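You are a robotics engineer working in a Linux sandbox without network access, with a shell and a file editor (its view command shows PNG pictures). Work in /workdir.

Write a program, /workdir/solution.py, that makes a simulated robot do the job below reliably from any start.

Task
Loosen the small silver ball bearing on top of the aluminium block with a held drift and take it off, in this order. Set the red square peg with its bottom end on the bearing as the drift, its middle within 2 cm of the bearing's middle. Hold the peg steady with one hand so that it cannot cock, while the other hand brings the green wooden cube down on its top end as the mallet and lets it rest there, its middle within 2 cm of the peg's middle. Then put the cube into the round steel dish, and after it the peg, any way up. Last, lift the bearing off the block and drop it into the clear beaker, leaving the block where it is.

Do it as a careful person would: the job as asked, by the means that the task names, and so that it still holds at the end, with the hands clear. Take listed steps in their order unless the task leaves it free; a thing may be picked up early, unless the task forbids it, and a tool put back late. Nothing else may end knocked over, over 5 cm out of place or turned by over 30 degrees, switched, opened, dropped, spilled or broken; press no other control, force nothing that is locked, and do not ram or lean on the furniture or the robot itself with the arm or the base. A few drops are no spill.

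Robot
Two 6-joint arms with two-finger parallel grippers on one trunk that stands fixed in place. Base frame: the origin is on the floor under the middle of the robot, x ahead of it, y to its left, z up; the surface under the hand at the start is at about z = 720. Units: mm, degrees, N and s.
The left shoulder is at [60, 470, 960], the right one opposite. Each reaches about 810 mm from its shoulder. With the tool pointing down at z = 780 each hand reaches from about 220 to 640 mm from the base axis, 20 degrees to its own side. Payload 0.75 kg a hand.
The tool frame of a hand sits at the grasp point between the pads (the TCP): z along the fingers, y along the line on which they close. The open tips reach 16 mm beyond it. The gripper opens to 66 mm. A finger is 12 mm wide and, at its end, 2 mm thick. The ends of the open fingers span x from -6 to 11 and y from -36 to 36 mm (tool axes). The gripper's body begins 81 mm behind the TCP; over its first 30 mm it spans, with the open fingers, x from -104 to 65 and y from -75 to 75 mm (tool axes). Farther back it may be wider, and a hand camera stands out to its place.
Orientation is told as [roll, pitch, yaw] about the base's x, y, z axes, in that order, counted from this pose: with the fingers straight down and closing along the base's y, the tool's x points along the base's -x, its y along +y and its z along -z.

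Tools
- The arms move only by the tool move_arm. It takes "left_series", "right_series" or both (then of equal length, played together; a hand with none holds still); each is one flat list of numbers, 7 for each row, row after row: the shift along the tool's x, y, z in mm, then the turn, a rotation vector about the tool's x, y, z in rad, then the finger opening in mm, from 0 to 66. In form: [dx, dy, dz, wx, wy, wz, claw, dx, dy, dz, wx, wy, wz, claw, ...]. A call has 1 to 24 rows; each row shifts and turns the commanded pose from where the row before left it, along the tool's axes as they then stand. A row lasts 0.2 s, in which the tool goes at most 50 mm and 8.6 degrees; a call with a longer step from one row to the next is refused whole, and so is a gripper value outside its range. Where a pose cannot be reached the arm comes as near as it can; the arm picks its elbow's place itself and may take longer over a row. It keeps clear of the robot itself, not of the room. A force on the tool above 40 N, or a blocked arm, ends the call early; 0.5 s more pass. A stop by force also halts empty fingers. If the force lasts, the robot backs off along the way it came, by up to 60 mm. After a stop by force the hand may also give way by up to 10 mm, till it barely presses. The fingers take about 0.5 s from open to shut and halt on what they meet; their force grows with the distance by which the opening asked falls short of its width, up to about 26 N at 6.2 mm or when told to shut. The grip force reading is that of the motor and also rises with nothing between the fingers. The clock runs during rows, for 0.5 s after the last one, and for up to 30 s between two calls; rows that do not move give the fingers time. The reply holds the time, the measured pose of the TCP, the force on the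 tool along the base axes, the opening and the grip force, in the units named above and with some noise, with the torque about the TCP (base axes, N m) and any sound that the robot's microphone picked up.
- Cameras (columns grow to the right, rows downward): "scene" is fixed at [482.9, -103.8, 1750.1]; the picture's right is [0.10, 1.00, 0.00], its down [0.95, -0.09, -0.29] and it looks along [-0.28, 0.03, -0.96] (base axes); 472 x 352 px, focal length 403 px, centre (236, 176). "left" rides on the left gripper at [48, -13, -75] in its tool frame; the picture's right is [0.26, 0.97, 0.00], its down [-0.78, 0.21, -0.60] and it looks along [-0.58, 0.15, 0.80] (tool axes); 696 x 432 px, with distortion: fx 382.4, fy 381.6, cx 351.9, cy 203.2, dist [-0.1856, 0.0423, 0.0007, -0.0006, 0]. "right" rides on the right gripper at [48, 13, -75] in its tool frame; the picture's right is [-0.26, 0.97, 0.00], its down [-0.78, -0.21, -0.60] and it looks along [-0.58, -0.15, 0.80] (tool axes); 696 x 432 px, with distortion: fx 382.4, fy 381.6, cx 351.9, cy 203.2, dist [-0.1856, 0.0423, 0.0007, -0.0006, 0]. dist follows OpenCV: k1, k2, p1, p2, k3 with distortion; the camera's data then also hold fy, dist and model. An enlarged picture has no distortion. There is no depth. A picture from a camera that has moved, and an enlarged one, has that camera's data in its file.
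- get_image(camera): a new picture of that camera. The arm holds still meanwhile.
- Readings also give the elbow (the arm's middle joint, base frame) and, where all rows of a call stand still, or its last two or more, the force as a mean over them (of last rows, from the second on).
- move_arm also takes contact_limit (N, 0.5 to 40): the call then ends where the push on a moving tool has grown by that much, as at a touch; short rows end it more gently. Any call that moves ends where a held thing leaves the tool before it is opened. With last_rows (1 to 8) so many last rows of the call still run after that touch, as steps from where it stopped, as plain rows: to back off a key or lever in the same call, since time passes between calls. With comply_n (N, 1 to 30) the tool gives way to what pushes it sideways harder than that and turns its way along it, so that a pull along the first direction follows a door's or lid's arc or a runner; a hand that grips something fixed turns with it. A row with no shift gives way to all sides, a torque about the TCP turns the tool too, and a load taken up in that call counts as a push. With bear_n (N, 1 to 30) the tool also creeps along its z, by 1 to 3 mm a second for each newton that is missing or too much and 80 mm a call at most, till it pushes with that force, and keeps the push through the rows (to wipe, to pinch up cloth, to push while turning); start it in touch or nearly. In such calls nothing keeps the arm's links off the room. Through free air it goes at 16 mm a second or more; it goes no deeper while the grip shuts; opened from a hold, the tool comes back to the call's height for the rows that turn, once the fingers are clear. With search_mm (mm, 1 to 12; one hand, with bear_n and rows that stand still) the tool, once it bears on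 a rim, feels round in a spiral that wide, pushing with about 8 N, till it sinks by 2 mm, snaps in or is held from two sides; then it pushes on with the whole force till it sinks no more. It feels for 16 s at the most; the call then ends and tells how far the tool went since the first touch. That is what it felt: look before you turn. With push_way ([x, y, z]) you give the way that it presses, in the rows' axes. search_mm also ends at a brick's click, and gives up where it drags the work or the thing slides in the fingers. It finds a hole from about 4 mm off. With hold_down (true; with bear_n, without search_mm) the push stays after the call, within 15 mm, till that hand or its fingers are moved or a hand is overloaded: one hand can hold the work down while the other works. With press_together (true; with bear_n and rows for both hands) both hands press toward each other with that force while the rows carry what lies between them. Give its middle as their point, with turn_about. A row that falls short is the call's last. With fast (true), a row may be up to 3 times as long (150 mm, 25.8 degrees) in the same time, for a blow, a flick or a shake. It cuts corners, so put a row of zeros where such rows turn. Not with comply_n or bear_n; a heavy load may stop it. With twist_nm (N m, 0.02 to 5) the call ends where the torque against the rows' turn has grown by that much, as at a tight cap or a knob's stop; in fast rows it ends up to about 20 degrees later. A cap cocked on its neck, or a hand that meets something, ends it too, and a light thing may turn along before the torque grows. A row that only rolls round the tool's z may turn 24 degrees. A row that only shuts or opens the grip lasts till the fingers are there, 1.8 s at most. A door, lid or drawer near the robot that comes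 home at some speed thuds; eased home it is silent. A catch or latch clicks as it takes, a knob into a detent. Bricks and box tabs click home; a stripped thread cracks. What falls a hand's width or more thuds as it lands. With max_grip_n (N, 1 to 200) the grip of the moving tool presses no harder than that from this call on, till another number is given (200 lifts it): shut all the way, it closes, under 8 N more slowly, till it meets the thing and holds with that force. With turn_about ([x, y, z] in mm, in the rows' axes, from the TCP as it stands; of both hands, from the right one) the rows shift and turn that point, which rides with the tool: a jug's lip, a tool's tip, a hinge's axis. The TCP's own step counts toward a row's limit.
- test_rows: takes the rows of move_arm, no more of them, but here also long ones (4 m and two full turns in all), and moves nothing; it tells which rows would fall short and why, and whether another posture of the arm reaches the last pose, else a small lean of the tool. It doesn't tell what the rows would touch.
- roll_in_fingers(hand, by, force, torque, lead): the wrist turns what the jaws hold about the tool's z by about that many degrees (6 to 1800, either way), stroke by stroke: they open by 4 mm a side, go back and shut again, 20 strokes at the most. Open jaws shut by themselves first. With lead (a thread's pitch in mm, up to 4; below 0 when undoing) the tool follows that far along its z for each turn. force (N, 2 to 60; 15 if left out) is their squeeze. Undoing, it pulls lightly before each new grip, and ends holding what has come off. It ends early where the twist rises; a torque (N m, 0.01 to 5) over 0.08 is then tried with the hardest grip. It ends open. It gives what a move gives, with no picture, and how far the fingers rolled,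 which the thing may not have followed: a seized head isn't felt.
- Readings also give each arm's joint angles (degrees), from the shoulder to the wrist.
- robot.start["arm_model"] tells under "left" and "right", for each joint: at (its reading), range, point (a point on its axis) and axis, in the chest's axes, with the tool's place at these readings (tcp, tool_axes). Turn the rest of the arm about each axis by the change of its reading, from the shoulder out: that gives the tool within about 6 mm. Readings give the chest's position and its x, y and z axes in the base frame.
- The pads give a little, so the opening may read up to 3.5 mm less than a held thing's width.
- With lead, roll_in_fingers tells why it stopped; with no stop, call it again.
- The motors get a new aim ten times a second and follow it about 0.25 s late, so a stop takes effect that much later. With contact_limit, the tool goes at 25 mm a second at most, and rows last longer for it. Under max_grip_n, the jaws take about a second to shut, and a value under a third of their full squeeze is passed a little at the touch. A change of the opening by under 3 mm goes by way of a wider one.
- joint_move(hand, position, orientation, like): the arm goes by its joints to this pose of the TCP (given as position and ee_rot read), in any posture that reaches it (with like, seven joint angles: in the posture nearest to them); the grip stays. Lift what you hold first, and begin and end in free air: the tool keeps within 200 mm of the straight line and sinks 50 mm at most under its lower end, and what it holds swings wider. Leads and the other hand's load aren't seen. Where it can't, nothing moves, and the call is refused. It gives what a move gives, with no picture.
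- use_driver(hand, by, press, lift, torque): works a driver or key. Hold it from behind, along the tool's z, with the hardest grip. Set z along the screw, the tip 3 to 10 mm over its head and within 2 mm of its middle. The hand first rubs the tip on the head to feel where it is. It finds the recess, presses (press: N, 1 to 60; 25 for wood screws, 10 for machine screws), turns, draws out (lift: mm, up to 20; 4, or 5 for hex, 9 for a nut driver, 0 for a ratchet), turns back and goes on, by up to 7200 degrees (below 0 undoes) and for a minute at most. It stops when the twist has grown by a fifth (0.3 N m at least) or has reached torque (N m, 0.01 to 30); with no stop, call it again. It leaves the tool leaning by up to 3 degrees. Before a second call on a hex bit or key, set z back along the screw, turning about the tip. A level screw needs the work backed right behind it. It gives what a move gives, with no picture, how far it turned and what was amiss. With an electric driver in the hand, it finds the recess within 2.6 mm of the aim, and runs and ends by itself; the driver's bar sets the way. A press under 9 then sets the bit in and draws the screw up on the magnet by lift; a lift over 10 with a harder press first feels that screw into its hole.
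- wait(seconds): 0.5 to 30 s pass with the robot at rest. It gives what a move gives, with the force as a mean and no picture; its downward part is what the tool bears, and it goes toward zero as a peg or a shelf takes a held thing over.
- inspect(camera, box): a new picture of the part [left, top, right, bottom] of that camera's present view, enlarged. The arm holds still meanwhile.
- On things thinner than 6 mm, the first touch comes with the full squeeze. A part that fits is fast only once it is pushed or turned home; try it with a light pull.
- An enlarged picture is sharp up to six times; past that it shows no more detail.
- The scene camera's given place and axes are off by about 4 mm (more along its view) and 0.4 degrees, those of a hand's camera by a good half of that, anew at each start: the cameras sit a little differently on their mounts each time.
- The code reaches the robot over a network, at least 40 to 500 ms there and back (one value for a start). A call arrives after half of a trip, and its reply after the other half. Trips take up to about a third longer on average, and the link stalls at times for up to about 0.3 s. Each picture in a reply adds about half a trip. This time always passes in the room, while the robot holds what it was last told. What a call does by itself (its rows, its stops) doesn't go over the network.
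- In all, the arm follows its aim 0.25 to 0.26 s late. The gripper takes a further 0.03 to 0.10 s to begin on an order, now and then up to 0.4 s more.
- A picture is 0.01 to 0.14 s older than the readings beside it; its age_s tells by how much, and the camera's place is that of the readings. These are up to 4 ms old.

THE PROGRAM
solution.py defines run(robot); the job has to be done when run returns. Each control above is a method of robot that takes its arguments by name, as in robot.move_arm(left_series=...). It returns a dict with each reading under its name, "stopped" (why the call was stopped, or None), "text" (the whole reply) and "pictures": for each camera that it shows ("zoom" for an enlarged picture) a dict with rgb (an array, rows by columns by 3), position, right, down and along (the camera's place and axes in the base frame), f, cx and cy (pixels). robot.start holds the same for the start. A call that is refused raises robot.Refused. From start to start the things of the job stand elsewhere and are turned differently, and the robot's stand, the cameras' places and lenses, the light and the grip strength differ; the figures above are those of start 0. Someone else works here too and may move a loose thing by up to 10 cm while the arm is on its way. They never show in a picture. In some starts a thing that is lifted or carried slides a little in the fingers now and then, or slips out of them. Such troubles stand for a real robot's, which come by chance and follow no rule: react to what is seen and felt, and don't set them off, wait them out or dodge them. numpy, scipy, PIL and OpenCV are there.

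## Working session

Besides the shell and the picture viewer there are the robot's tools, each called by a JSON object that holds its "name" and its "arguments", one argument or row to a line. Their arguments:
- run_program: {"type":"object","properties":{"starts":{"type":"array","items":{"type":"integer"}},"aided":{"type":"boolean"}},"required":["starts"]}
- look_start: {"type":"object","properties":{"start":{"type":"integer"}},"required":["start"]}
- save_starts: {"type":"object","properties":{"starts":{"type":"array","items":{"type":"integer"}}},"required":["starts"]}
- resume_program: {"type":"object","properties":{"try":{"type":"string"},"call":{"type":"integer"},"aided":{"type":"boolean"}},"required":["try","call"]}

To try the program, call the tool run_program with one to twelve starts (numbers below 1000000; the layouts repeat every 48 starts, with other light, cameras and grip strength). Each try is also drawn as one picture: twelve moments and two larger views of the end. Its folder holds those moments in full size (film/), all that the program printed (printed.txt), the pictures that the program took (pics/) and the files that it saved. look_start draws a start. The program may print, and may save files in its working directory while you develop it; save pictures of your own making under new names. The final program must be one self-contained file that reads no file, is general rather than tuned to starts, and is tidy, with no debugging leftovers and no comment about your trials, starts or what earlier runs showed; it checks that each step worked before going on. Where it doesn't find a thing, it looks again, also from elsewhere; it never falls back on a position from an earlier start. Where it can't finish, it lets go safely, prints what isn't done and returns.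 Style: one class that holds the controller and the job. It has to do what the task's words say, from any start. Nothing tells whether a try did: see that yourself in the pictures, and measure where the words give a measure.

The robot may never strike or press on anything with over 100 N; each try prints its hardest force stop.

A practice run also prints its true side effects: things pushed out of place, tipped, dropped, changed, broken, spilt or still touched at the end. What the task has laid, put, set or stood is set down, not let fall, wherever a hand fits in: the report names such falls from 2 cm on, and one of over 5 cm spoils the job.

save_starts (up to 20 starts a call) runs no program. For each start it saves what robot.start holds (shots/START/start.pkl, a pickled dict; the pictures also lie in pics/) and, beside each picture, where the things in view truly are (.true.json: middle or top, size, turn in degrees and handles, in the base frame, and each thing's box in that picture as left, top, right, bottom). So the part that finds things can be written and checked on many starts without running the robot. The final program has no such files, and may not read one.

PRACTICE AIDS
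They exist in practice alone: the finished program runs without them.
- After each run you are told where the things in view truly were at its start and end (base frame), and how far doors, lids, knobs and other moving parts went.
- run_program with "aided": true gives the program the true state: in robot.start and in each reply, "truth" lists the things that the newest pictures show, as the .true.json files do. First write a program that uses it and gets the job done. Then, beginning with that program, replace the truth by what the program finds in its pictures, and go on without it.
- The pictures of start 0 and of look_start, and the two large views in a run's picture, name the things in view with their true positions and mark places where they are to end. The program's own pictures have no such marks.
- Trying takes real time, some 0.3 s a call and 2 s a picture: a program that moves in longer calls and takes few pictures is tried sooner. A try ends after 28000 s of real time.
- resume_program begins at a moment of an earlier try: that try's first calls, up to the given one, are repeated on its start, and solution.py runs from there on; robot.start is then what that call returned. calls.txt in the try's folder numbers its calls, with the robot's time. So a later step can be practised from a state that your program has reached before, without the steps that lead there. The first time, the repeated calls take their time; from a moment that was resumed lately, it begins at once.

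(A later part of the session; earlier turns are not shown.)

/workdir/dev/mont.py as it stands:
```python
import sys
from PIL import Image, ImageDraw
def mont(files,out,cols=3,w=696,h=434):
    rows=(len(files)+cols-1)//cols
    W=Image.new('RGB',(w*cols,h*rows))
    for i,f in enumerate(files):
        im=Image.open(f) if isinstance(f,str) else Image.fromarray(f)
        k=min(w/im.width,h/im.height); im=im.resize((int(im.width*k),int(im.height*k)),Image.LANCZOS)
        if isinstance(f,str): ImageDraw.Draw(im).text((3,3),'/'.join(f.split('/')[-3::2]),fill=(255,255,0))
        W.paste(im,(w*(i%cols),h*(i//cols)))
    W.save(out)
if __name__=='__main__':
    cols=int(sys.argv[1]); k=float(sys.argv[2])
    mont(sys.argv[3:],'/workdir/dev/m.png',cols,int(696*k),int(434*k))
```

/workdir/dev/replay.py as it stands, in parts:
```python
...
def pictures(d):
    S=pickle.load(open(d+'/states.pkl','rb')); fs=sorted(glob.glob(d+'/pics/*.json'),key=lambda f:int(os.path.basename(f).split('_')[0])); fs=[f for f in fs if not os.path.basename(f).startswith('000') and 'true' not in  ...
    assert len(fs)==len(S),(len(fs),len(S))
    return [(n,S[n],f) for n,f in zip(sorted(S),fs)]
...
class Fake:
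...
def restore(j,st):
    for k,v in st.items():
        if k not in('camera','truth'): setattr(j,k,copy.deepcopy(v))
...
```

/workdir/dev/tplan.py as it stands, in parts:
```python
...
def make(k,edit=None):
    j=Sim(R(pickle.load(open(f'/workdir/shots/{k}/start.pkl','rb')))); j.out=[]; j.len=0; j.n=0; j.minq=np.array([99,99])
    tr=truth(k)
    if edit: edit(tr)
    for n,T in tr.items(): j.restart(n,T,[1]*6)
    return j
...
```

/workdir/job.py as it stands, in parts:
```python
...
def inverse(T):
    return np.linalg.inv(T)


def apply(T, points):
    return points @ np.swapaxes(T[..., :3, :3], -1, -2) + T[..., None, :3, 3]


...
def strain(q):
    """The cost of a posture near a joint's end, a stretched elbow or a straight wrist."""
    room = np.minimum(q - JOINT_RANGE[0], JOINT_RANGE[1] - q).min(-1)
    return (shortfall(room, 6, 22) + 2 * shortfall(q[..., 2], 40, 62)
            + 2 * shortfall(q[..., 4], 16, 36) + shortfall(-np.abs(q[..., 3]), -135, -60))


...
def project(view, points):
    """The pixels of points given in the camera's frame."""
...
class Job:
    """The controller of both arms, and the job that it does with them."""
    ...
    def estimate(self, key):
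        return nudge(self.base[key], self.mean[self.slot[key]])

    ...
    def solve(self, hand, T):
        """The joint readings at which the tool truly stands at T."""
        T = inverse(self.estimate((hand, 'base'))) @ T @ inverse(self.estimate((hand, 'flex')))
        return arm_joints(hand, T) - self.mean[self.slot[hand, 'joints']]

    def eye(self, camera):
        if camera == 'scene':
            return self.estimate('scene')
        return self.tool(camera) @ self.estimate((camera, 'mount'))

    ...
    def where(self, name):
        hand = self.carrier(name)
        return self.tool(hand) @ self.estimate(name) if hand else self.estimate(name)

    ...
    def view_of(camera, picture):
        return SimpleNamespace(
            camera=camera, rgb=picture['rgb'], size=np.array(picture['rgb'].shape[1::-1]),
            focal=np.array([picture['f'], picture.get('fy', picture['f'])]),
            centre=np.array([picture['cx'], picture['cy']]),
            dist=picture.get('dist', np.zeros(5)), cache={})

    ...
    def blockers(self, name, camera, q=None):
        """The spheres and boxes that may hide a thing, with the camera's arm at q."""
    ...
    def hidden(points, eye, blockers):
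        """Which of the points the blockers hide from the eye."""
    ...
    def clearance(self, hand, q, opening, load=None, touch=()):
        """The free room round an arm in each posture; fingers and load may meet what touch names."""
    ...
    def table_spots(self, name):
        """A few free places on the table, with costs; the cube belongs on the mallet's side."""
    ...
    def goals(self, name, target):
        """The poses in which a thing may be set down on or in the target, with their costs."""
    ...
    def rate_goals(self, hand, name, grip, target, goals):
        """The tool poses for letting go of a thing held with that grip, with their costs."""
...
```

```bash
cd /workdir; cat dev/plan_all.txt | tail -27 | cut -c1-260; echo; head -14 runs/015_start107/printed.txt | cut -c1-200; grep -n -E "Setback|find|glance|off " runs/015_start97/printed.txt | cut -c1-200 | head -50
```

```text
21 pe:l45/19/1.3 >bea:l45/82/0.2 pe:l-60/30/0.3 cu:r15/49/0.0 >peg:r15/16/0.0 cu:r15/20/0.0 >dis:r15/10/0.0 pe:r15/40/0.0 >dis:r15/17/0.0 be:l30/65/0.4 >bea:l-0/6/0.0 d6 7.0m 45 48s [52. 33.] 
22 pe:l30/44/0.0 >bea:l30/74/0.0 pe:l-60/28/0.2 cu:r5/53/0.0 >peg:r5/16/0.0 cu:r5/26/0.0 >dis:r5/10/0.1 pe:r10/40/0.0 >dis:r10/17/0.0 be:l25/46/0.1 >bea:l-0/7/0.0 d6 6.9m 44 55s [58. 35.] 
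23 pe:r5/40/0.0 >bea:r5/78/0.0 pe:l-60/30/0.3 cu:r5/53/0.0 >peg:r5/16/0.0 cu:r5/26/0.0 >dis:r5/10/0.0 pe:r5/41/0.0 >dis:r5/17/0.0 be:l25/68/0.4 >bea:l-0/7/0.0 d6 6.7m 44 63s [55. 33.] 
24 pe:l30/44/0.0 >bea:l30/72/0.0 pe:l-60/30/0.2 cu:r10/50/0.0 >peg:r10/16/0.0 cu:r10/20/0.0 >dis:r10/9/0.0 pe:r5/41/0.0 >dis:r5/17/0.0 be:l25/65/0.1 >bea:l-0/7/0.0 d6 6.7m 44 74s [59. 35.] 
25 pe:r10/44/0.0 >bea:r10/59/0.0 pe:l-60/30/0.2 cu:r10/51/0.0 >peg:r10/16/0.0 cu:r10/20/0.0 >dis:r10/9/0.0 pe:r5/41/0.0 >dis:r5/17/0.0 be:l25/50/0.1 >bea:l0/7/0.0 d6 6.8m 44 96s [63. 37.] 
26 pe:l40/46/0.0 >bea:l40/56/0.1 pe:l-65/17/0.5 cu:r25/32/0.0 >peg:r25/19/0.0 cu:r25/19/0.0 >dis:r25/11/0.0 pe:r15/40/0.0 >dis:r15/17/0.0 be:l30/31/0.4 >bea:l-0/6/0.0 d6 7.5m 44 53s [56. 33.] 
27 pe:l35/45/1.0 >bea:l35/58/0.3 pe:l65/19/1.2 cu:r-15/46/0.0 >peg:r-15/14/0.0 cu:r-15/14/0.0 >dis:r-15/10/0.0 pe:r5/41/0.0 >dis:r5/17/0.0 be:r10/76/0.0 >bea:r10/7/0.0 d0 7.7m 44 70s [52. 21.] 
28 pe:l30/44/0.0 >bea:l30/104/0.0 pe:l-60/30/0.2 cu:r5/30/0.0 >peg:r5/16/0.0 cu:r5/26/0.0 >dis:r5/10/0.0 pe:r5/41/0.0 >dis:r5/17/0.0 be:l25/68/0.1 >bea:l-0/7/0.0 d6 6.8m 44 51s [58. 35.] 
29 pe:l30/44/0.1 >bea:l30/67/0.0 pe:l-60/30/0.2 cu:r10/51/0.0 >peg:r10/16/0.0 cu:r10/20/0.0 >dis:r10/9/0.0 pe:r5/41/0.0 >dis:r5/17/0.0 be:r5/64/0.0 >bea:r0/5/0.0 d12 6.9m 44 77s [57. 36.] 
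30 pe:l40/46/0.0 >bea:l40/92/0.1 pe:l-65/17/0.5 cu:r15/48/0.0 >peg:r15/20/0.0 cu:r15/19/0.0 >dis:r15/10/0.0 pe:r15/40/0.0 >dis:r15/17/0.0 be:r15/74/0.0 >bea:r10/7/0.0 d0 7.4m 45 63s [60. 35.] 
31 pe:l30/44/0.1 >bea:l30/93/0.0 pe:l-60/30/0.2 cu:r10/50/0.0 >peg:r10/16/0.0 cu:r10/20/0.0 >dis:r10/9/0.0 pe:r5/41/0.0 >dis:r5/17/0.0 be:r10/76/0.0 >bea:r10/7/0.0 d-0 7.0m 44 85s [59. 33.] 
32 cu:r20/11/0.2 >tab:r20/54/0.0 pe:l30/44/0.0 >bea:l30/67/0.0 pe:l-65/17/0.4 cu:r25/48/0.0 >peg:r25/21/0.0 cu:r25/19/0.0 >dis:r25/11/0.0 pe:r25/40/0.0 >dis:r25/17/0.0 be:l20/54/0.2 >bea:l0/7/0.0 d6 8.3m 52 55s [59. 33.] 
33 pe:l30/42/0.2 >bea:l30/68/0.0 pe:l65/19/0.7 cu:r20/48/0.0 2.6m 16 11s [58. 30.] the right hand cannot bring the cube to the peg
34 pe:l30/44/0.1 >bea:l30/38/0.0 pe:l-65/17/0.4 cu:r25/21/0.6 >peg:r25/21/0.0 cu:r25/19/0.0 >dis:r25/11/0.0 pe:r25/36/0.0 >dis:r25/17/0.0 be:l20/16/0.2 >bea:l0/7/0.0 d6 7.3m 46 43s [54. 39.] 
35 cu:r15/12/0.2 >tab:r15/64/0.0 pe:r30/37/0.2 >bea:r30/107/0.0 pe:l-65/17/0.9 cu:r10/51/0.0 >peg:r10/21/0.0 cu:r10/19/0.0 >dis:r10/9/0.0 pe:r5/41/0.0 >dis:r5/17/0.0 be:r10/76/0.0 >bea:r40/10/0.2 d-8 8.2m 53 46s [60. 29.] 
36 pe:l30/44/0.0 >bea:l30/79/0.0 pe:l-60/30/0.2 cu:r10/19/0.4 >peg:r10/16/0.0 cu:r10/20/0.0 >dis:r10/9/0.0 pe:r5/41/0.0 >dis:r5/17/0.0 be:r10/76/0.0 >bea:r10/7/0.0 d-0 7.0m 44 77s [57. 37.] 
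37 pe:l30/37/0.0 >bea:l30/79/0.0 pe:l-60/24/0.3 cu:r25/40/0.1 >peg:r25/16/0.0 cu:r25/19/0.0 >dis:r25/11/0.0 pe:r25/40/0.0 >dis:r25/17/0.0 be:l20/68/0.2 >bea:l0/7/0.0 d6 7.1m 45 45s [54. 32.] 
38 pe:l30/44/0.0 >bea:l30/38/0.0 pe:l-60/30/0.5 cu:r10/29/0.0 >peg:r10/16/0.0 cu:r10/20/0.0 >dis:r10/9/0.0 pe:r5/41/0.0 >dis:r5/17/0.0 be:r5/38/0.0 >bea:r0/7/0.0 d6 7.0m 44 82s [55. 35.] 
39 pe:r25/13/0.0 >bea:r25/106/0.0 pe:l-60/30/0.3 cu:r25/40/0.0 >peg:r25/16/0.0 cu:r25/19/0.0 >dis:r25/11/0.0 pe:r25/40/0.0 >dis:r25/17/0.0 be:l20/72/0.2 >bea:l-0/7/0.0 d6 7.3m 44 50s [58. 37.] 
40 pe:l30/44/0.0 >bea:l30/64/0.0 pe:l-65/17/0.3 cu:r25/44/0.0 >peg:r25/21/0.0 cu:r25/19/0.0 >dis:r25/11/0.0 pe:r30/39/0.0 >dis:r30/17/0.0 be:l20/34/0.2 >bea:l-0/7/0.0 d6 7.0m 44 52s [59. 39.] 
41 pe:r20/19/0.4 >bea:r20/115/0.0 pe:l-65/17/1.2 cu:r10/51/0.0 >peg:r10/20/0.0 cu:r10/19/0.0 >dis:r10/9/0.0 pe:r5/41/0.0 >dis:r5/17/0.0 be:r10/76/0.0 >bea:r40/10/0.0 d-8 7.3m 44 46s [54. 34.] 
42 pe:l30/44/0.1 >bea:l30/50/0.0 pe:l-60/30/0.2 cu:r10/37/0.0 >peg:r10/16/0.0 cu:r10/20/0.0 >dis:r10/9/0.0 pe:r5/41/0.0 >dis:r5/17/0.0 be:l25/36/0.1 >bea:l-0/7/0.0 d6 7.0m 44 55s [59. 37.] 
43 pe:l30/39/0.0 >bea:l30/107/0.0 pe:l-60/30/0.3 cu:r25/48/0.0 >peg:r25/16/0.0 cu:r25/19/0.0 >dis:r25/11/0.0 pe:r25/40/0.0 >dis:r25/17/0.0 be:l20/72/0.2 >bea:l0/7/0.0 d6 7.1m 44 44s [59. 38.] 
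44 pe:l30/44/0.0 >bea:l30/45/0.0 pe:l-55/10/0.2 cu:r25/40/0.0 >peg:r25/13/0.0 cu:r25/15/0.0 >dis:r25/11/0.0 pe:r25/40/0.0 >dis:r25/17/0.0 be:l20/30/0.3 >bea:l0/7/0.0 d6 7.1m 45 38s [53. 40.] 
45 pe:r15/42/0.0 >bea:r15/72/0.0 pe:l-60/30/0.2 cu:r10/37/0.0 >peg:r10/16/0.0 cu:r10/20/0.0 >dis:r10/9/0.0 pe:r5/41/0.0 >dis:r5/17/0.0 be:l25/68/0.1 >bea:l0/7/0.0 d6 6.7m 44 49s [63. 37.] 
46 pe:l30/44/0.0 >bea:l30/77/0.0 pe:l-60/30/0.2 cu:r10/51/0.0 >peg:r10/16/0.0 cu:r10/20/0.0 >dis:r10/9/0.0 pe:r5/41/0.0 >dis:r5/17/0.0 be:l25/66/0.1 >bea:l-0/7/0.0 d6 6.8m 44 58s [59. 35.] 
47 pe:r20/19/0.0 >bea:r20/97/0.0 pe:l-60/30/0.2 cu:r10/51/0.0 >peg:r10/16/0.0 cu:r10/20/0.0 >dis:r10/9/0.0 pe:r5/41/0.0 >dis:r5/17/0.0 be:l25/68/0.1 >bea:l-0/7/0.0 d6 6.8m 44 58s [59. 37.] 

[4 5s] find scene dish [ 363.3 -285.1  741. ] 2 pics 0.77
[6 5s] find scene beaker [449.8 194.9 767.5] 2 pics 0.80
[8 5s] find scene block [731.1   8.  743. ] 2 pics 0.69
[10 5s] find scene peg [541.   94.5 757.5] 2 pics 0.87
[12 5s] find scene cube [ 544.8 -206.2  740. ] 2 pics 0.83
[16 5s] find scene bearing [459.4 -38.6 723.5] 4 pics 0.81
[17 5s] look l  | fing 0.76/2, cube 0.74/6, peg 0.74/4, bloc! 0.31/16, beak! 0.53/0 |  pe[-3  9  0] be[ -9   9 -45] cu[-2 11  0] 
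[18 5s] look r  | fing 0.92/2, cube 0.83/3, peg 0.81/11, dish! 0.54/1, bloc! 0.35/1, beak! 0.41/0 |  pe[-3  7  1] be[ -9   4 -45] cu[-1  5  0] 
[18 5s] GRASP right bearing [461.  -45.9 738.5] tilt 15 q [ 44.  54.  69.   8.  42. -19.]
[22 47s] look r bearing | fing 0.92/0, bear! 0.09/8, peg 0.82/6, bear! 0.24/16 |  pe[-2  5  1] be[ -9   4 -45] cu[-1  5  0] 
[25 52s] look r bearing | fing 0.91/0, bear! 0.34/30, peg 0.85/4, bear! 0.32/24 |  pe[-2  5  1] be[ -9   4 -45] cu[-2  5  0] 
Setback: the right camera does not see the bearing in its place.
[34 63s] look l  | fing 0.74/0, cube 0.80/2, peg 0.70/2, dish! 0.47/4, bloc! 0.30/12, beak! 0.53/1 |  pe[-1  4  1] be[ -8   3 -45] cu[-1  4  0] 
[35 63s] look r  | fing 0.90/0, cube 0.84/1, peg 0.84/3, dish! 0.51/0, bloc! 0.38/1, beak! 0.40/0 |  pe[-1  5  1] be[ -8   3 -45] cu[-1  4  0] 
1:[4 5s] find scene dish [ 311.2 -147.6  741. ] 2 pics 0.78
2:[6 5s] find scene beaker [351.7  28.3 767.5] 2 pics 0.86
3:[8 5s] find scene block [473.6  -1.2 743. ] 2 pics 0.83
4:[10 5s] find scene peg [532.7 156.8 757.5] 2 pics 0.89
5:[12 5s] find scene cube [ 576.  -292.4  740. ] 2 pics 0.83
6:[13 5s] find scene bearing [473.5  -0.7 769.5] 1 pics 0.83
21:[42 102s]   off [ 0.3 -0.6 41.1] {'peg': ([470.0, -1.0, 810.0], 0), 'bearing': ([470.0, 0.0, 769.0], 0)}
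29:[69 154s] find scene cube False 7 pics 0.01
30:[69 154s] glance cube! 0.00/0, cube! 0.00/0, peg 0.75/1, dish 0.47/2, bloc 0.78/1, beak 0.79/1
32:[76 167s] find scene cube [ 630.1 -320.2  740. ] 3 pics 0.83
33:[76 167s] glance cube! 0.00/0, cube! 0.00/0, cube 0.83/1
34:Setback: the cube has been moved.
50:[114 255s]   off [ 1.1  0.4 57.8] {'peg': ([471.0, 1.0, 811.0], 0), 'cube': ([471.0, 1.0, 868.0], 0)}
64:[140 315s]   off [ 22.  -10.3  13. ] {'cube': ([330.0, -157.0, 754.0], 0), 'dish': ([308.0, -146.0, 741.0], 0)}
79:[181 422s]   off [-21.2  12.5  30.5] {'peg': ([287.0, -134.0, 771.0], 0), 'dish': ([308.0, -146.0, 741.0], 0)}
90:[210 508s]   off [  1.4  -1.2 -40.1] {'bearing': ([348.0, 29.0, 833.0], 20), 'beaker': ([349.0, 30.0, 767.0], 0)}
91:Setback: the bearing is not where it was put.
92:[232 524s] find scene bearing False 10 pics 0.49
94:[244 536s] find left bearing False 10 pics 0.69
95:[254 536s] find scene bearing False 10 pics 0.25
97:[266 555s] find right bearing False 10 pics 0.31
98:[276 555s] find scene bearing False 10 pics 0.49
100:[288 575s] find left bearing False 10 pics 0.39
101:[299 590s] find scene bearing False 10 pics 0.49
103:[311 601s] find right bearing False 10 pics 0.26
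104:[322 616s] find scene bearing False 10 pics 0.19
106:[334 629s] find left bearing False 10 pics 0.19
107:[345 644s] find scene bearing False 10 pics 0.49
109:[356 657s] find right bearing False 9 pics 0.22
110:[367 672s] find scene bearing False 10 pics 0.17
111:Setback: the bearing is nowhere to be seen.
112:[383 681s] find scene bearing False 10 pics 0.49
114:[395 692s] find left bearing False 10 pics 0.70
115:[405 692s] find scene bearing False 10 pics 0.49
117:[417 712s] find right bearing False 10 pics 0.27
118:[427 712s] find scene bearing False 10 pics 0.17
120:[439 734s] find left bearing False 10 pics 0.69
121:[450 749s] find scene bearing False 10 pics 0.19
```

```bash
cd /workdir && ls runs/015_start99 runs/015_start107/pics | head -60; python3 dev/mont.py 3 0.75 runs/015_start99/look_028.jpg runs/015_start99/look_031.jpg runs/015_start99/look_036.jpg
```

```text
runs/015_start107/pics:
000_left.json
000_left.png
000_right.json
000_right.png
000_scene.json
000_scene.png
004_scene.json
004_scene.png
005_zoom.json
005_zoom.png
006_scene.json
006_scene.png
007_zoom.json
007_zoom.png
008_scene.json
008_scene.png
009_zoom.json
009_zoom.png
011_scene.json
011_scene.png
012_zoom.json
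012_zoom.png
014_scene.json
014_scene.png
015_zoom.json
015_zoom.png
016_zoom.json
016_zoom.png
017_zoom.json
017_zoom.png
018_scene.json
018_scene.png
019_zoom.json
019_zoom.png
020_left.json
020_left.png
021_right.json
021_right.png
025_scene.json
025_scene.png
026_right.json
026_right.png
029_scene.json
029_scene.png
030_right.json
030_right.png
035_zoom.json
035_zoom.png
036_zoom.json
036_zoom.png
037_zoom.json
037_zoom.png
038_zoom.json
038_zoom.png
039_zoom.json
039_zoom.png
040_left.json
040_left.png
041_right.json
```

View /workdir/dev/m.png

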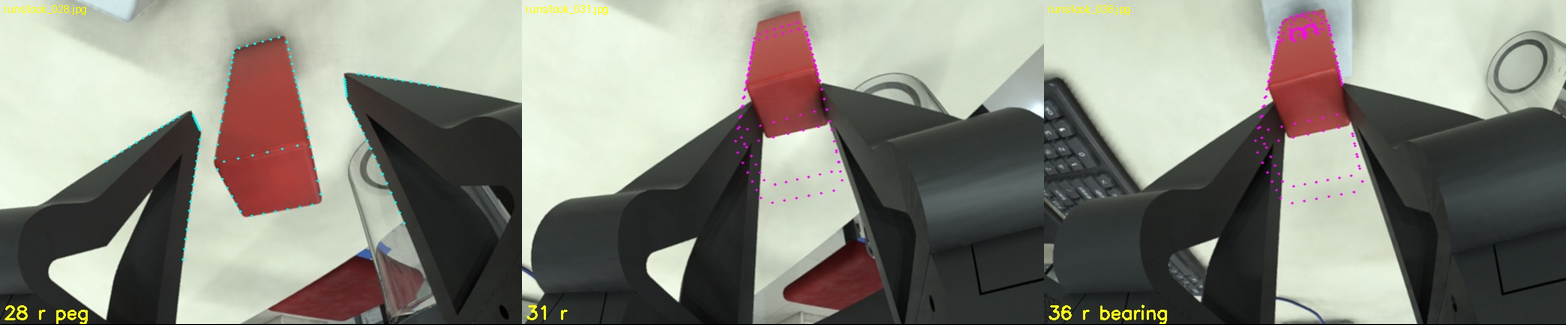

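```bash
cd /workdir && ls runs/015_start97/pics/*.png | sed -n '75,110p' | tr '\n' ' '; python3 dev/mont.py 3 1.0 runs/015_start107/pics/008_scene.png runs/015_start107/pics/009_zoom.png runs/015_start107/pics/016_zoom.png
```

```text
runs/015_start97/pics/158_right.png runs/015_start97/pics/164_right.png runs/015_start97/pics/166_right.png runs/015_start97/pics/173_left.png runs/015_start97/pics/179_zoom.png runs/015_start97/pics/182_scene.png runs/015_start97/pics/183_right.png runs/015_start97/pics/186_right.png runs/015_start97/pics/188_right.png runs/015_start97/pics/190_right.png runs/015_start97/pics/194_right.png runs/015_start97/pics/198_scene.png runs/015_start97/pics/199_right.png runs/015_start97/pics/201_right.png runs/015_start97/pics/208_right.png runs/015_start97/pics/211_right.png runs/015_start97/pics/216_zoom.png runs/015_start97/pics/220_scene.png runs/015_start97/pics/221_left.png runs/015_start97/pics/224_left.png runs/015_start97/pics/226_left.png runs/015_start97/pics/234_left.png runs/015_start97/pics/236_scene.png runs/015_start97/pics/237_left.png runs/015_start97/pics/239_left.png runs/015_start97/pics/247_zoom.png runs/015_start97/pics/250_zoom.png runs/015_start97/pics/251_zoom.png runs/015_start97/pics/252_zoom.png runs/015_start97/pics/253_zoom.png runs/015_start97/pics/254_zoom.png runs/015_start97/pics/255_zoom.png runs/015_start97/pics/256_zoom.png runs/015_start97/pics/257_zoom.png runs/015_start97/pics/258_zoom.png runs/015_start97/pics/259_zoom.png 
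```

View /workdir/dev/m.png

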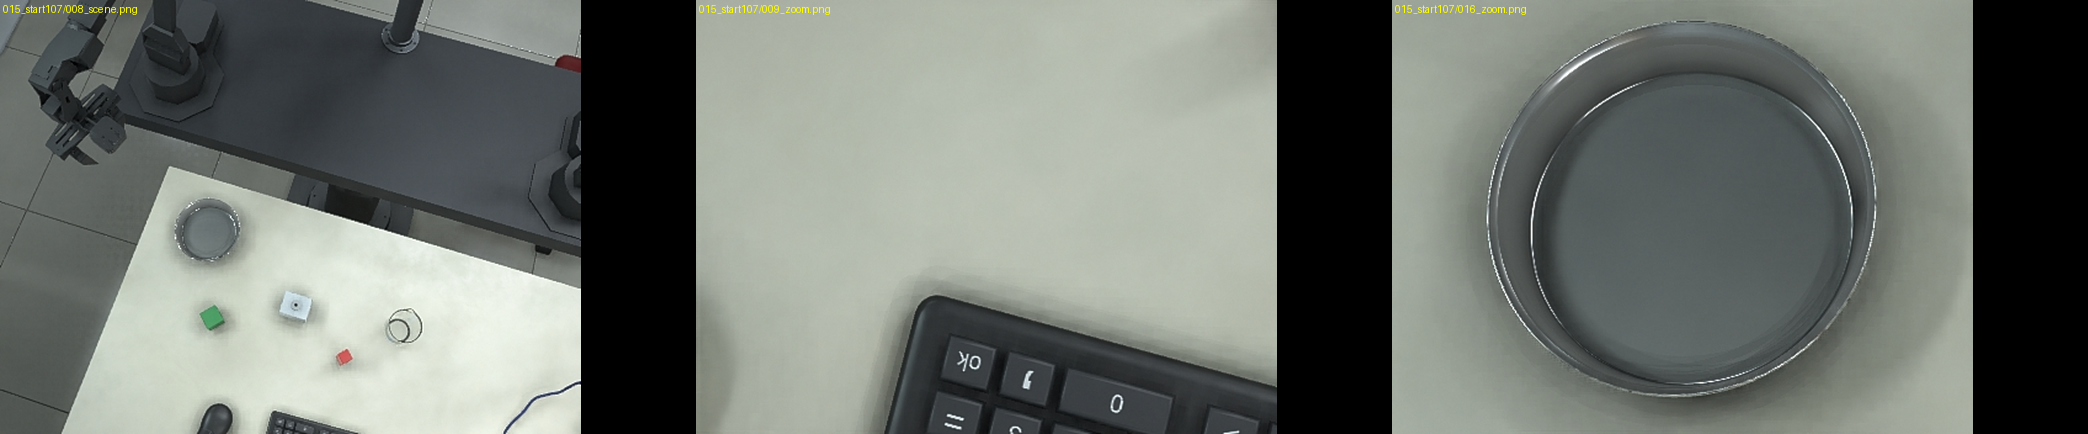

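```bash
cd /workdir && python3 dev/mont.py 3 0.9 runs/015_start97/pics/247_zoom.png runs/015_start97/pics/250_zoom.png runs/015_start97/pics/239_left.png $(ls runs/015_start100/pics/*zoom.png | tail -1) $(ls runs/015_start105/pics/*zoom.png | tail -1) $(ls runs/015_start129/pics/*zoom.png | tail -1)
```

```text
(no output)
```

View /workdir/dev/m.png

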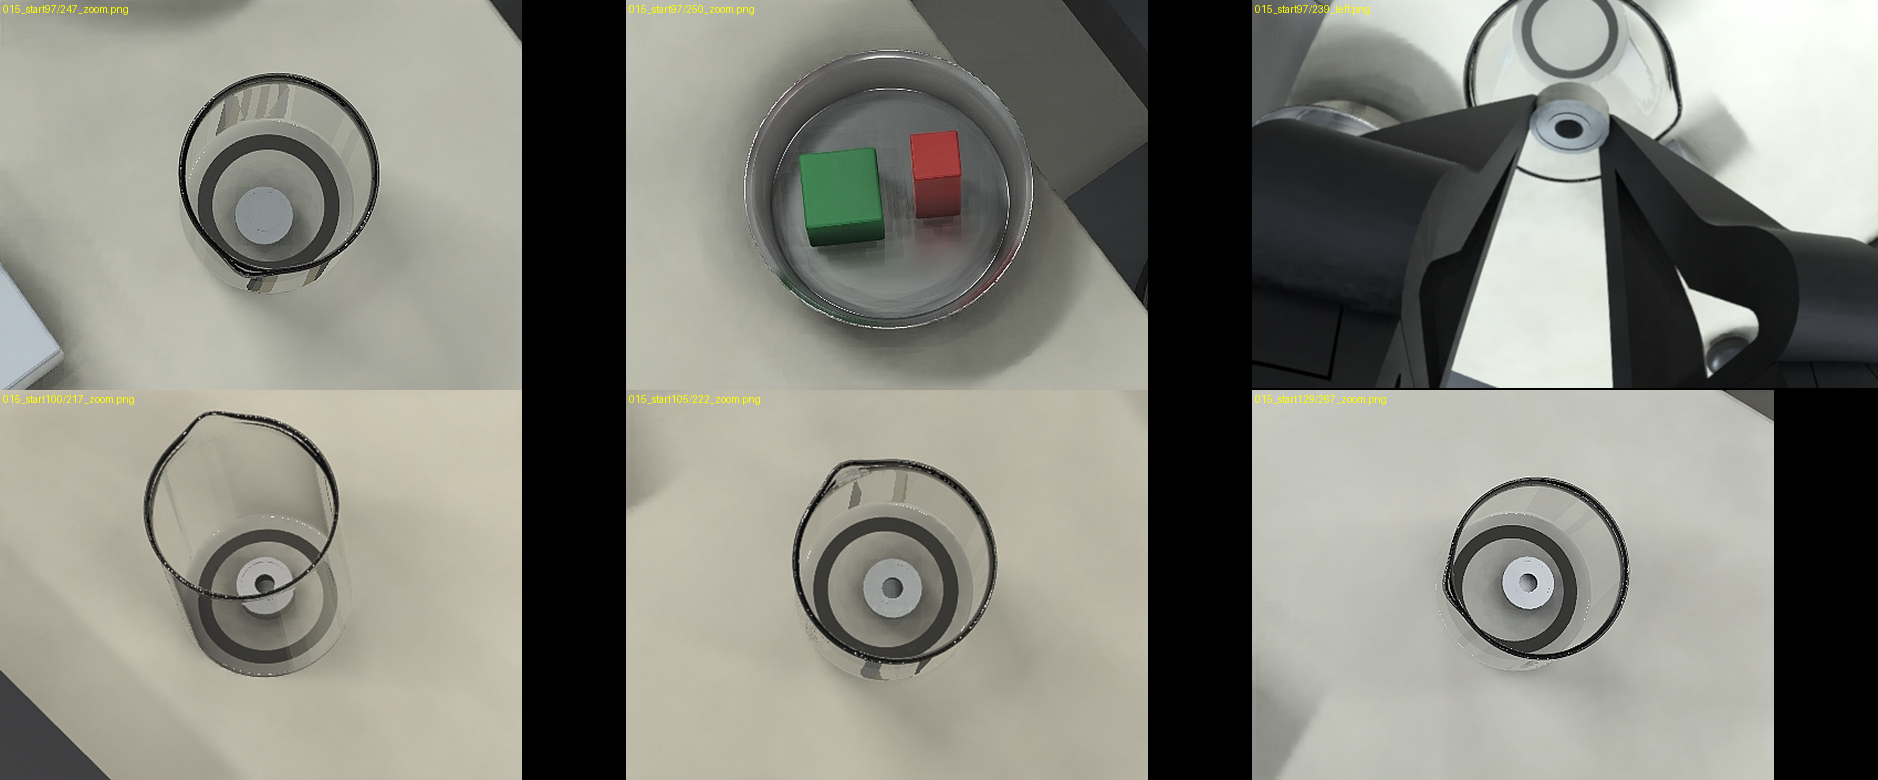

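```bash
cd /workdir && export OMP_NUM_THREADS=1 OPENBLAS_NUM_THREADS=1 && cat > dev/t99.py <<'E'
from replay import *
d='runs/015_start99'; j=Job(Fake(d)); P=pictures(d); n,st,f=P[-1]; restore(j,st); j.mallet='right'
print(j.q,j.estimate('peg'),j.table_spots('peg'))
g=j.goals('peg','table'); t,c=j.rate_goals('right','peg',j.estimate('peg'),'table',g); print(np.sort(c)[:10],np.sort(g[1])[:5])
print(j.clearance('right',j.solve('right',t[:5]),36,('peg',j.estimate('peg')),('table',)),t[:5,:3,3],strain(j.solve('right',t[:5])))
E
PYTHONPATH=dev python3 dev/t99.py
cat > dev/tcol.py <<'E'
import sys,pickle; sys.path[:0]=['/workdir','/workdir/dev']
from tplan import *
np.set_printoptions(precision=2)
o=[]
for k in range(60):
    j=make(k); v=j.view_of('scene',j.robot.start['pictures']['scene'])
    T=j.where('block'); pts=apply(T,np.array([[x,y,23] for x in(-20,20) for y in(-14,14)]))
    if j.hidden(pts,j.eye('scene')[:3,3],j.blockers('block','scene')).any(): continue
    px=project(v,apply(inverse(j.eye('scene')),pts)).round().astype(int)
    rgb=v.rgb.astype(float); grey=rgb.mean(2); white=np.median(rgb[grey>=np.percentile(grey,75)],axis=0)
    c=np.median(rgb[px[:,1],px[:,0]],0)/np.maximum(white,110); o.append([c.mean(),c[2]-c[0]])
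print(np.array(o).T)
E
python3 dev/tcol.py
```

```text
[[0.97 1.02 1.02 0.68 1.03 1.   0.99 1.04 1.03 0.98 1.03 1.03 0.99 1.   0.91 1.01 0.98 1.03 0.97 1.01 1.02 1.01 0.95 1.03 1.02 1.02 1.02 0.87 1.01 1.01 0.99 0.96 0.98 1.06 1.   0.95 1.01 1.02 1.
  1.01 1.07 1.04 1.01 0.87 0.92 1.   1.03 0.96 0.96 0.97 1.06 1.01 1.01 1.03]
 [0.15 0.16 0.14 0.1  0.12 0.1  0.16 0.11 0.12 0.14 0.15 0.15 0.14 0.15 0.09 0.13 0.13 0.15 0.13 0.11 0.15 0.14 0.15 0.13 0.13 0.13 0.14 0.09 0.15 0.02 0.1  0.13 0.11 0.16 0.15 0.12 0.13 0.11 0.1
  0.12 0.14 0.16 0.15 0.09 0.11 0.15 0.16 0.15 0.13 0.14 0.16 0.09 0.14 0.09]]Traceback (most recent call last):
  File "/workdir/dev/t99.py", line 1, in <module>
    from replay import *
  File "/workdir/dev/replay.py", line 2, in <module>
    from job import *
  File "/workdir/job.py", line 13, in <module>
    import cv2
ModuleNotFoundError: No module named 'cv2'
```

```bash
cd /workdir && export OMP_NUM_THREADS=1 OPENBLAS_NUM_THREADS=1 && python3 dev/t99.py
```

```text
{'left': array([-11.3, -19. , 114.8,  15.5,  82.2, -82.9]), 'right': array([ 41.3,  43.9,  60.7,   2.5,  72.1, -60.4])} [[-0.  -1.  -0.1  2.5]
 [-1.   0.   0.   0. ]
 [-0.   0.1 -1.  15.4]
 [ 0.   0.   0.   1. ]] [(array([408,  45]), np.float64(0.7042845596233318)), (array([408,  90]), np.float64(0.7784041978284786)), (array([452,  90]), np.float64(0.797970762270542)), (array([540,  45]), np.float64(0.8163899799826364)), (array([364,  90]), np.float64(0.8448566552999128)), (array([496,  90]), np.float64(0.9009103679643057)), (array([452, 135]), np.float64(0.9901364020498103)), (array([408, 135]), np.float64(1.0353817084451244))]
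[inf inf inf inf inf inf inf inf inf inf] [0.6 0.6 0.6 0.6 0.6]
[nan nan nan nan nan] [[408.   46.2 773.1]
 [407.7  46.2 773.1]
 [407.4  46.  773.1]
 [407.1  45.9 773.1]
 [407.   45.6 773.1]] [inf inf inf inf inf]
```

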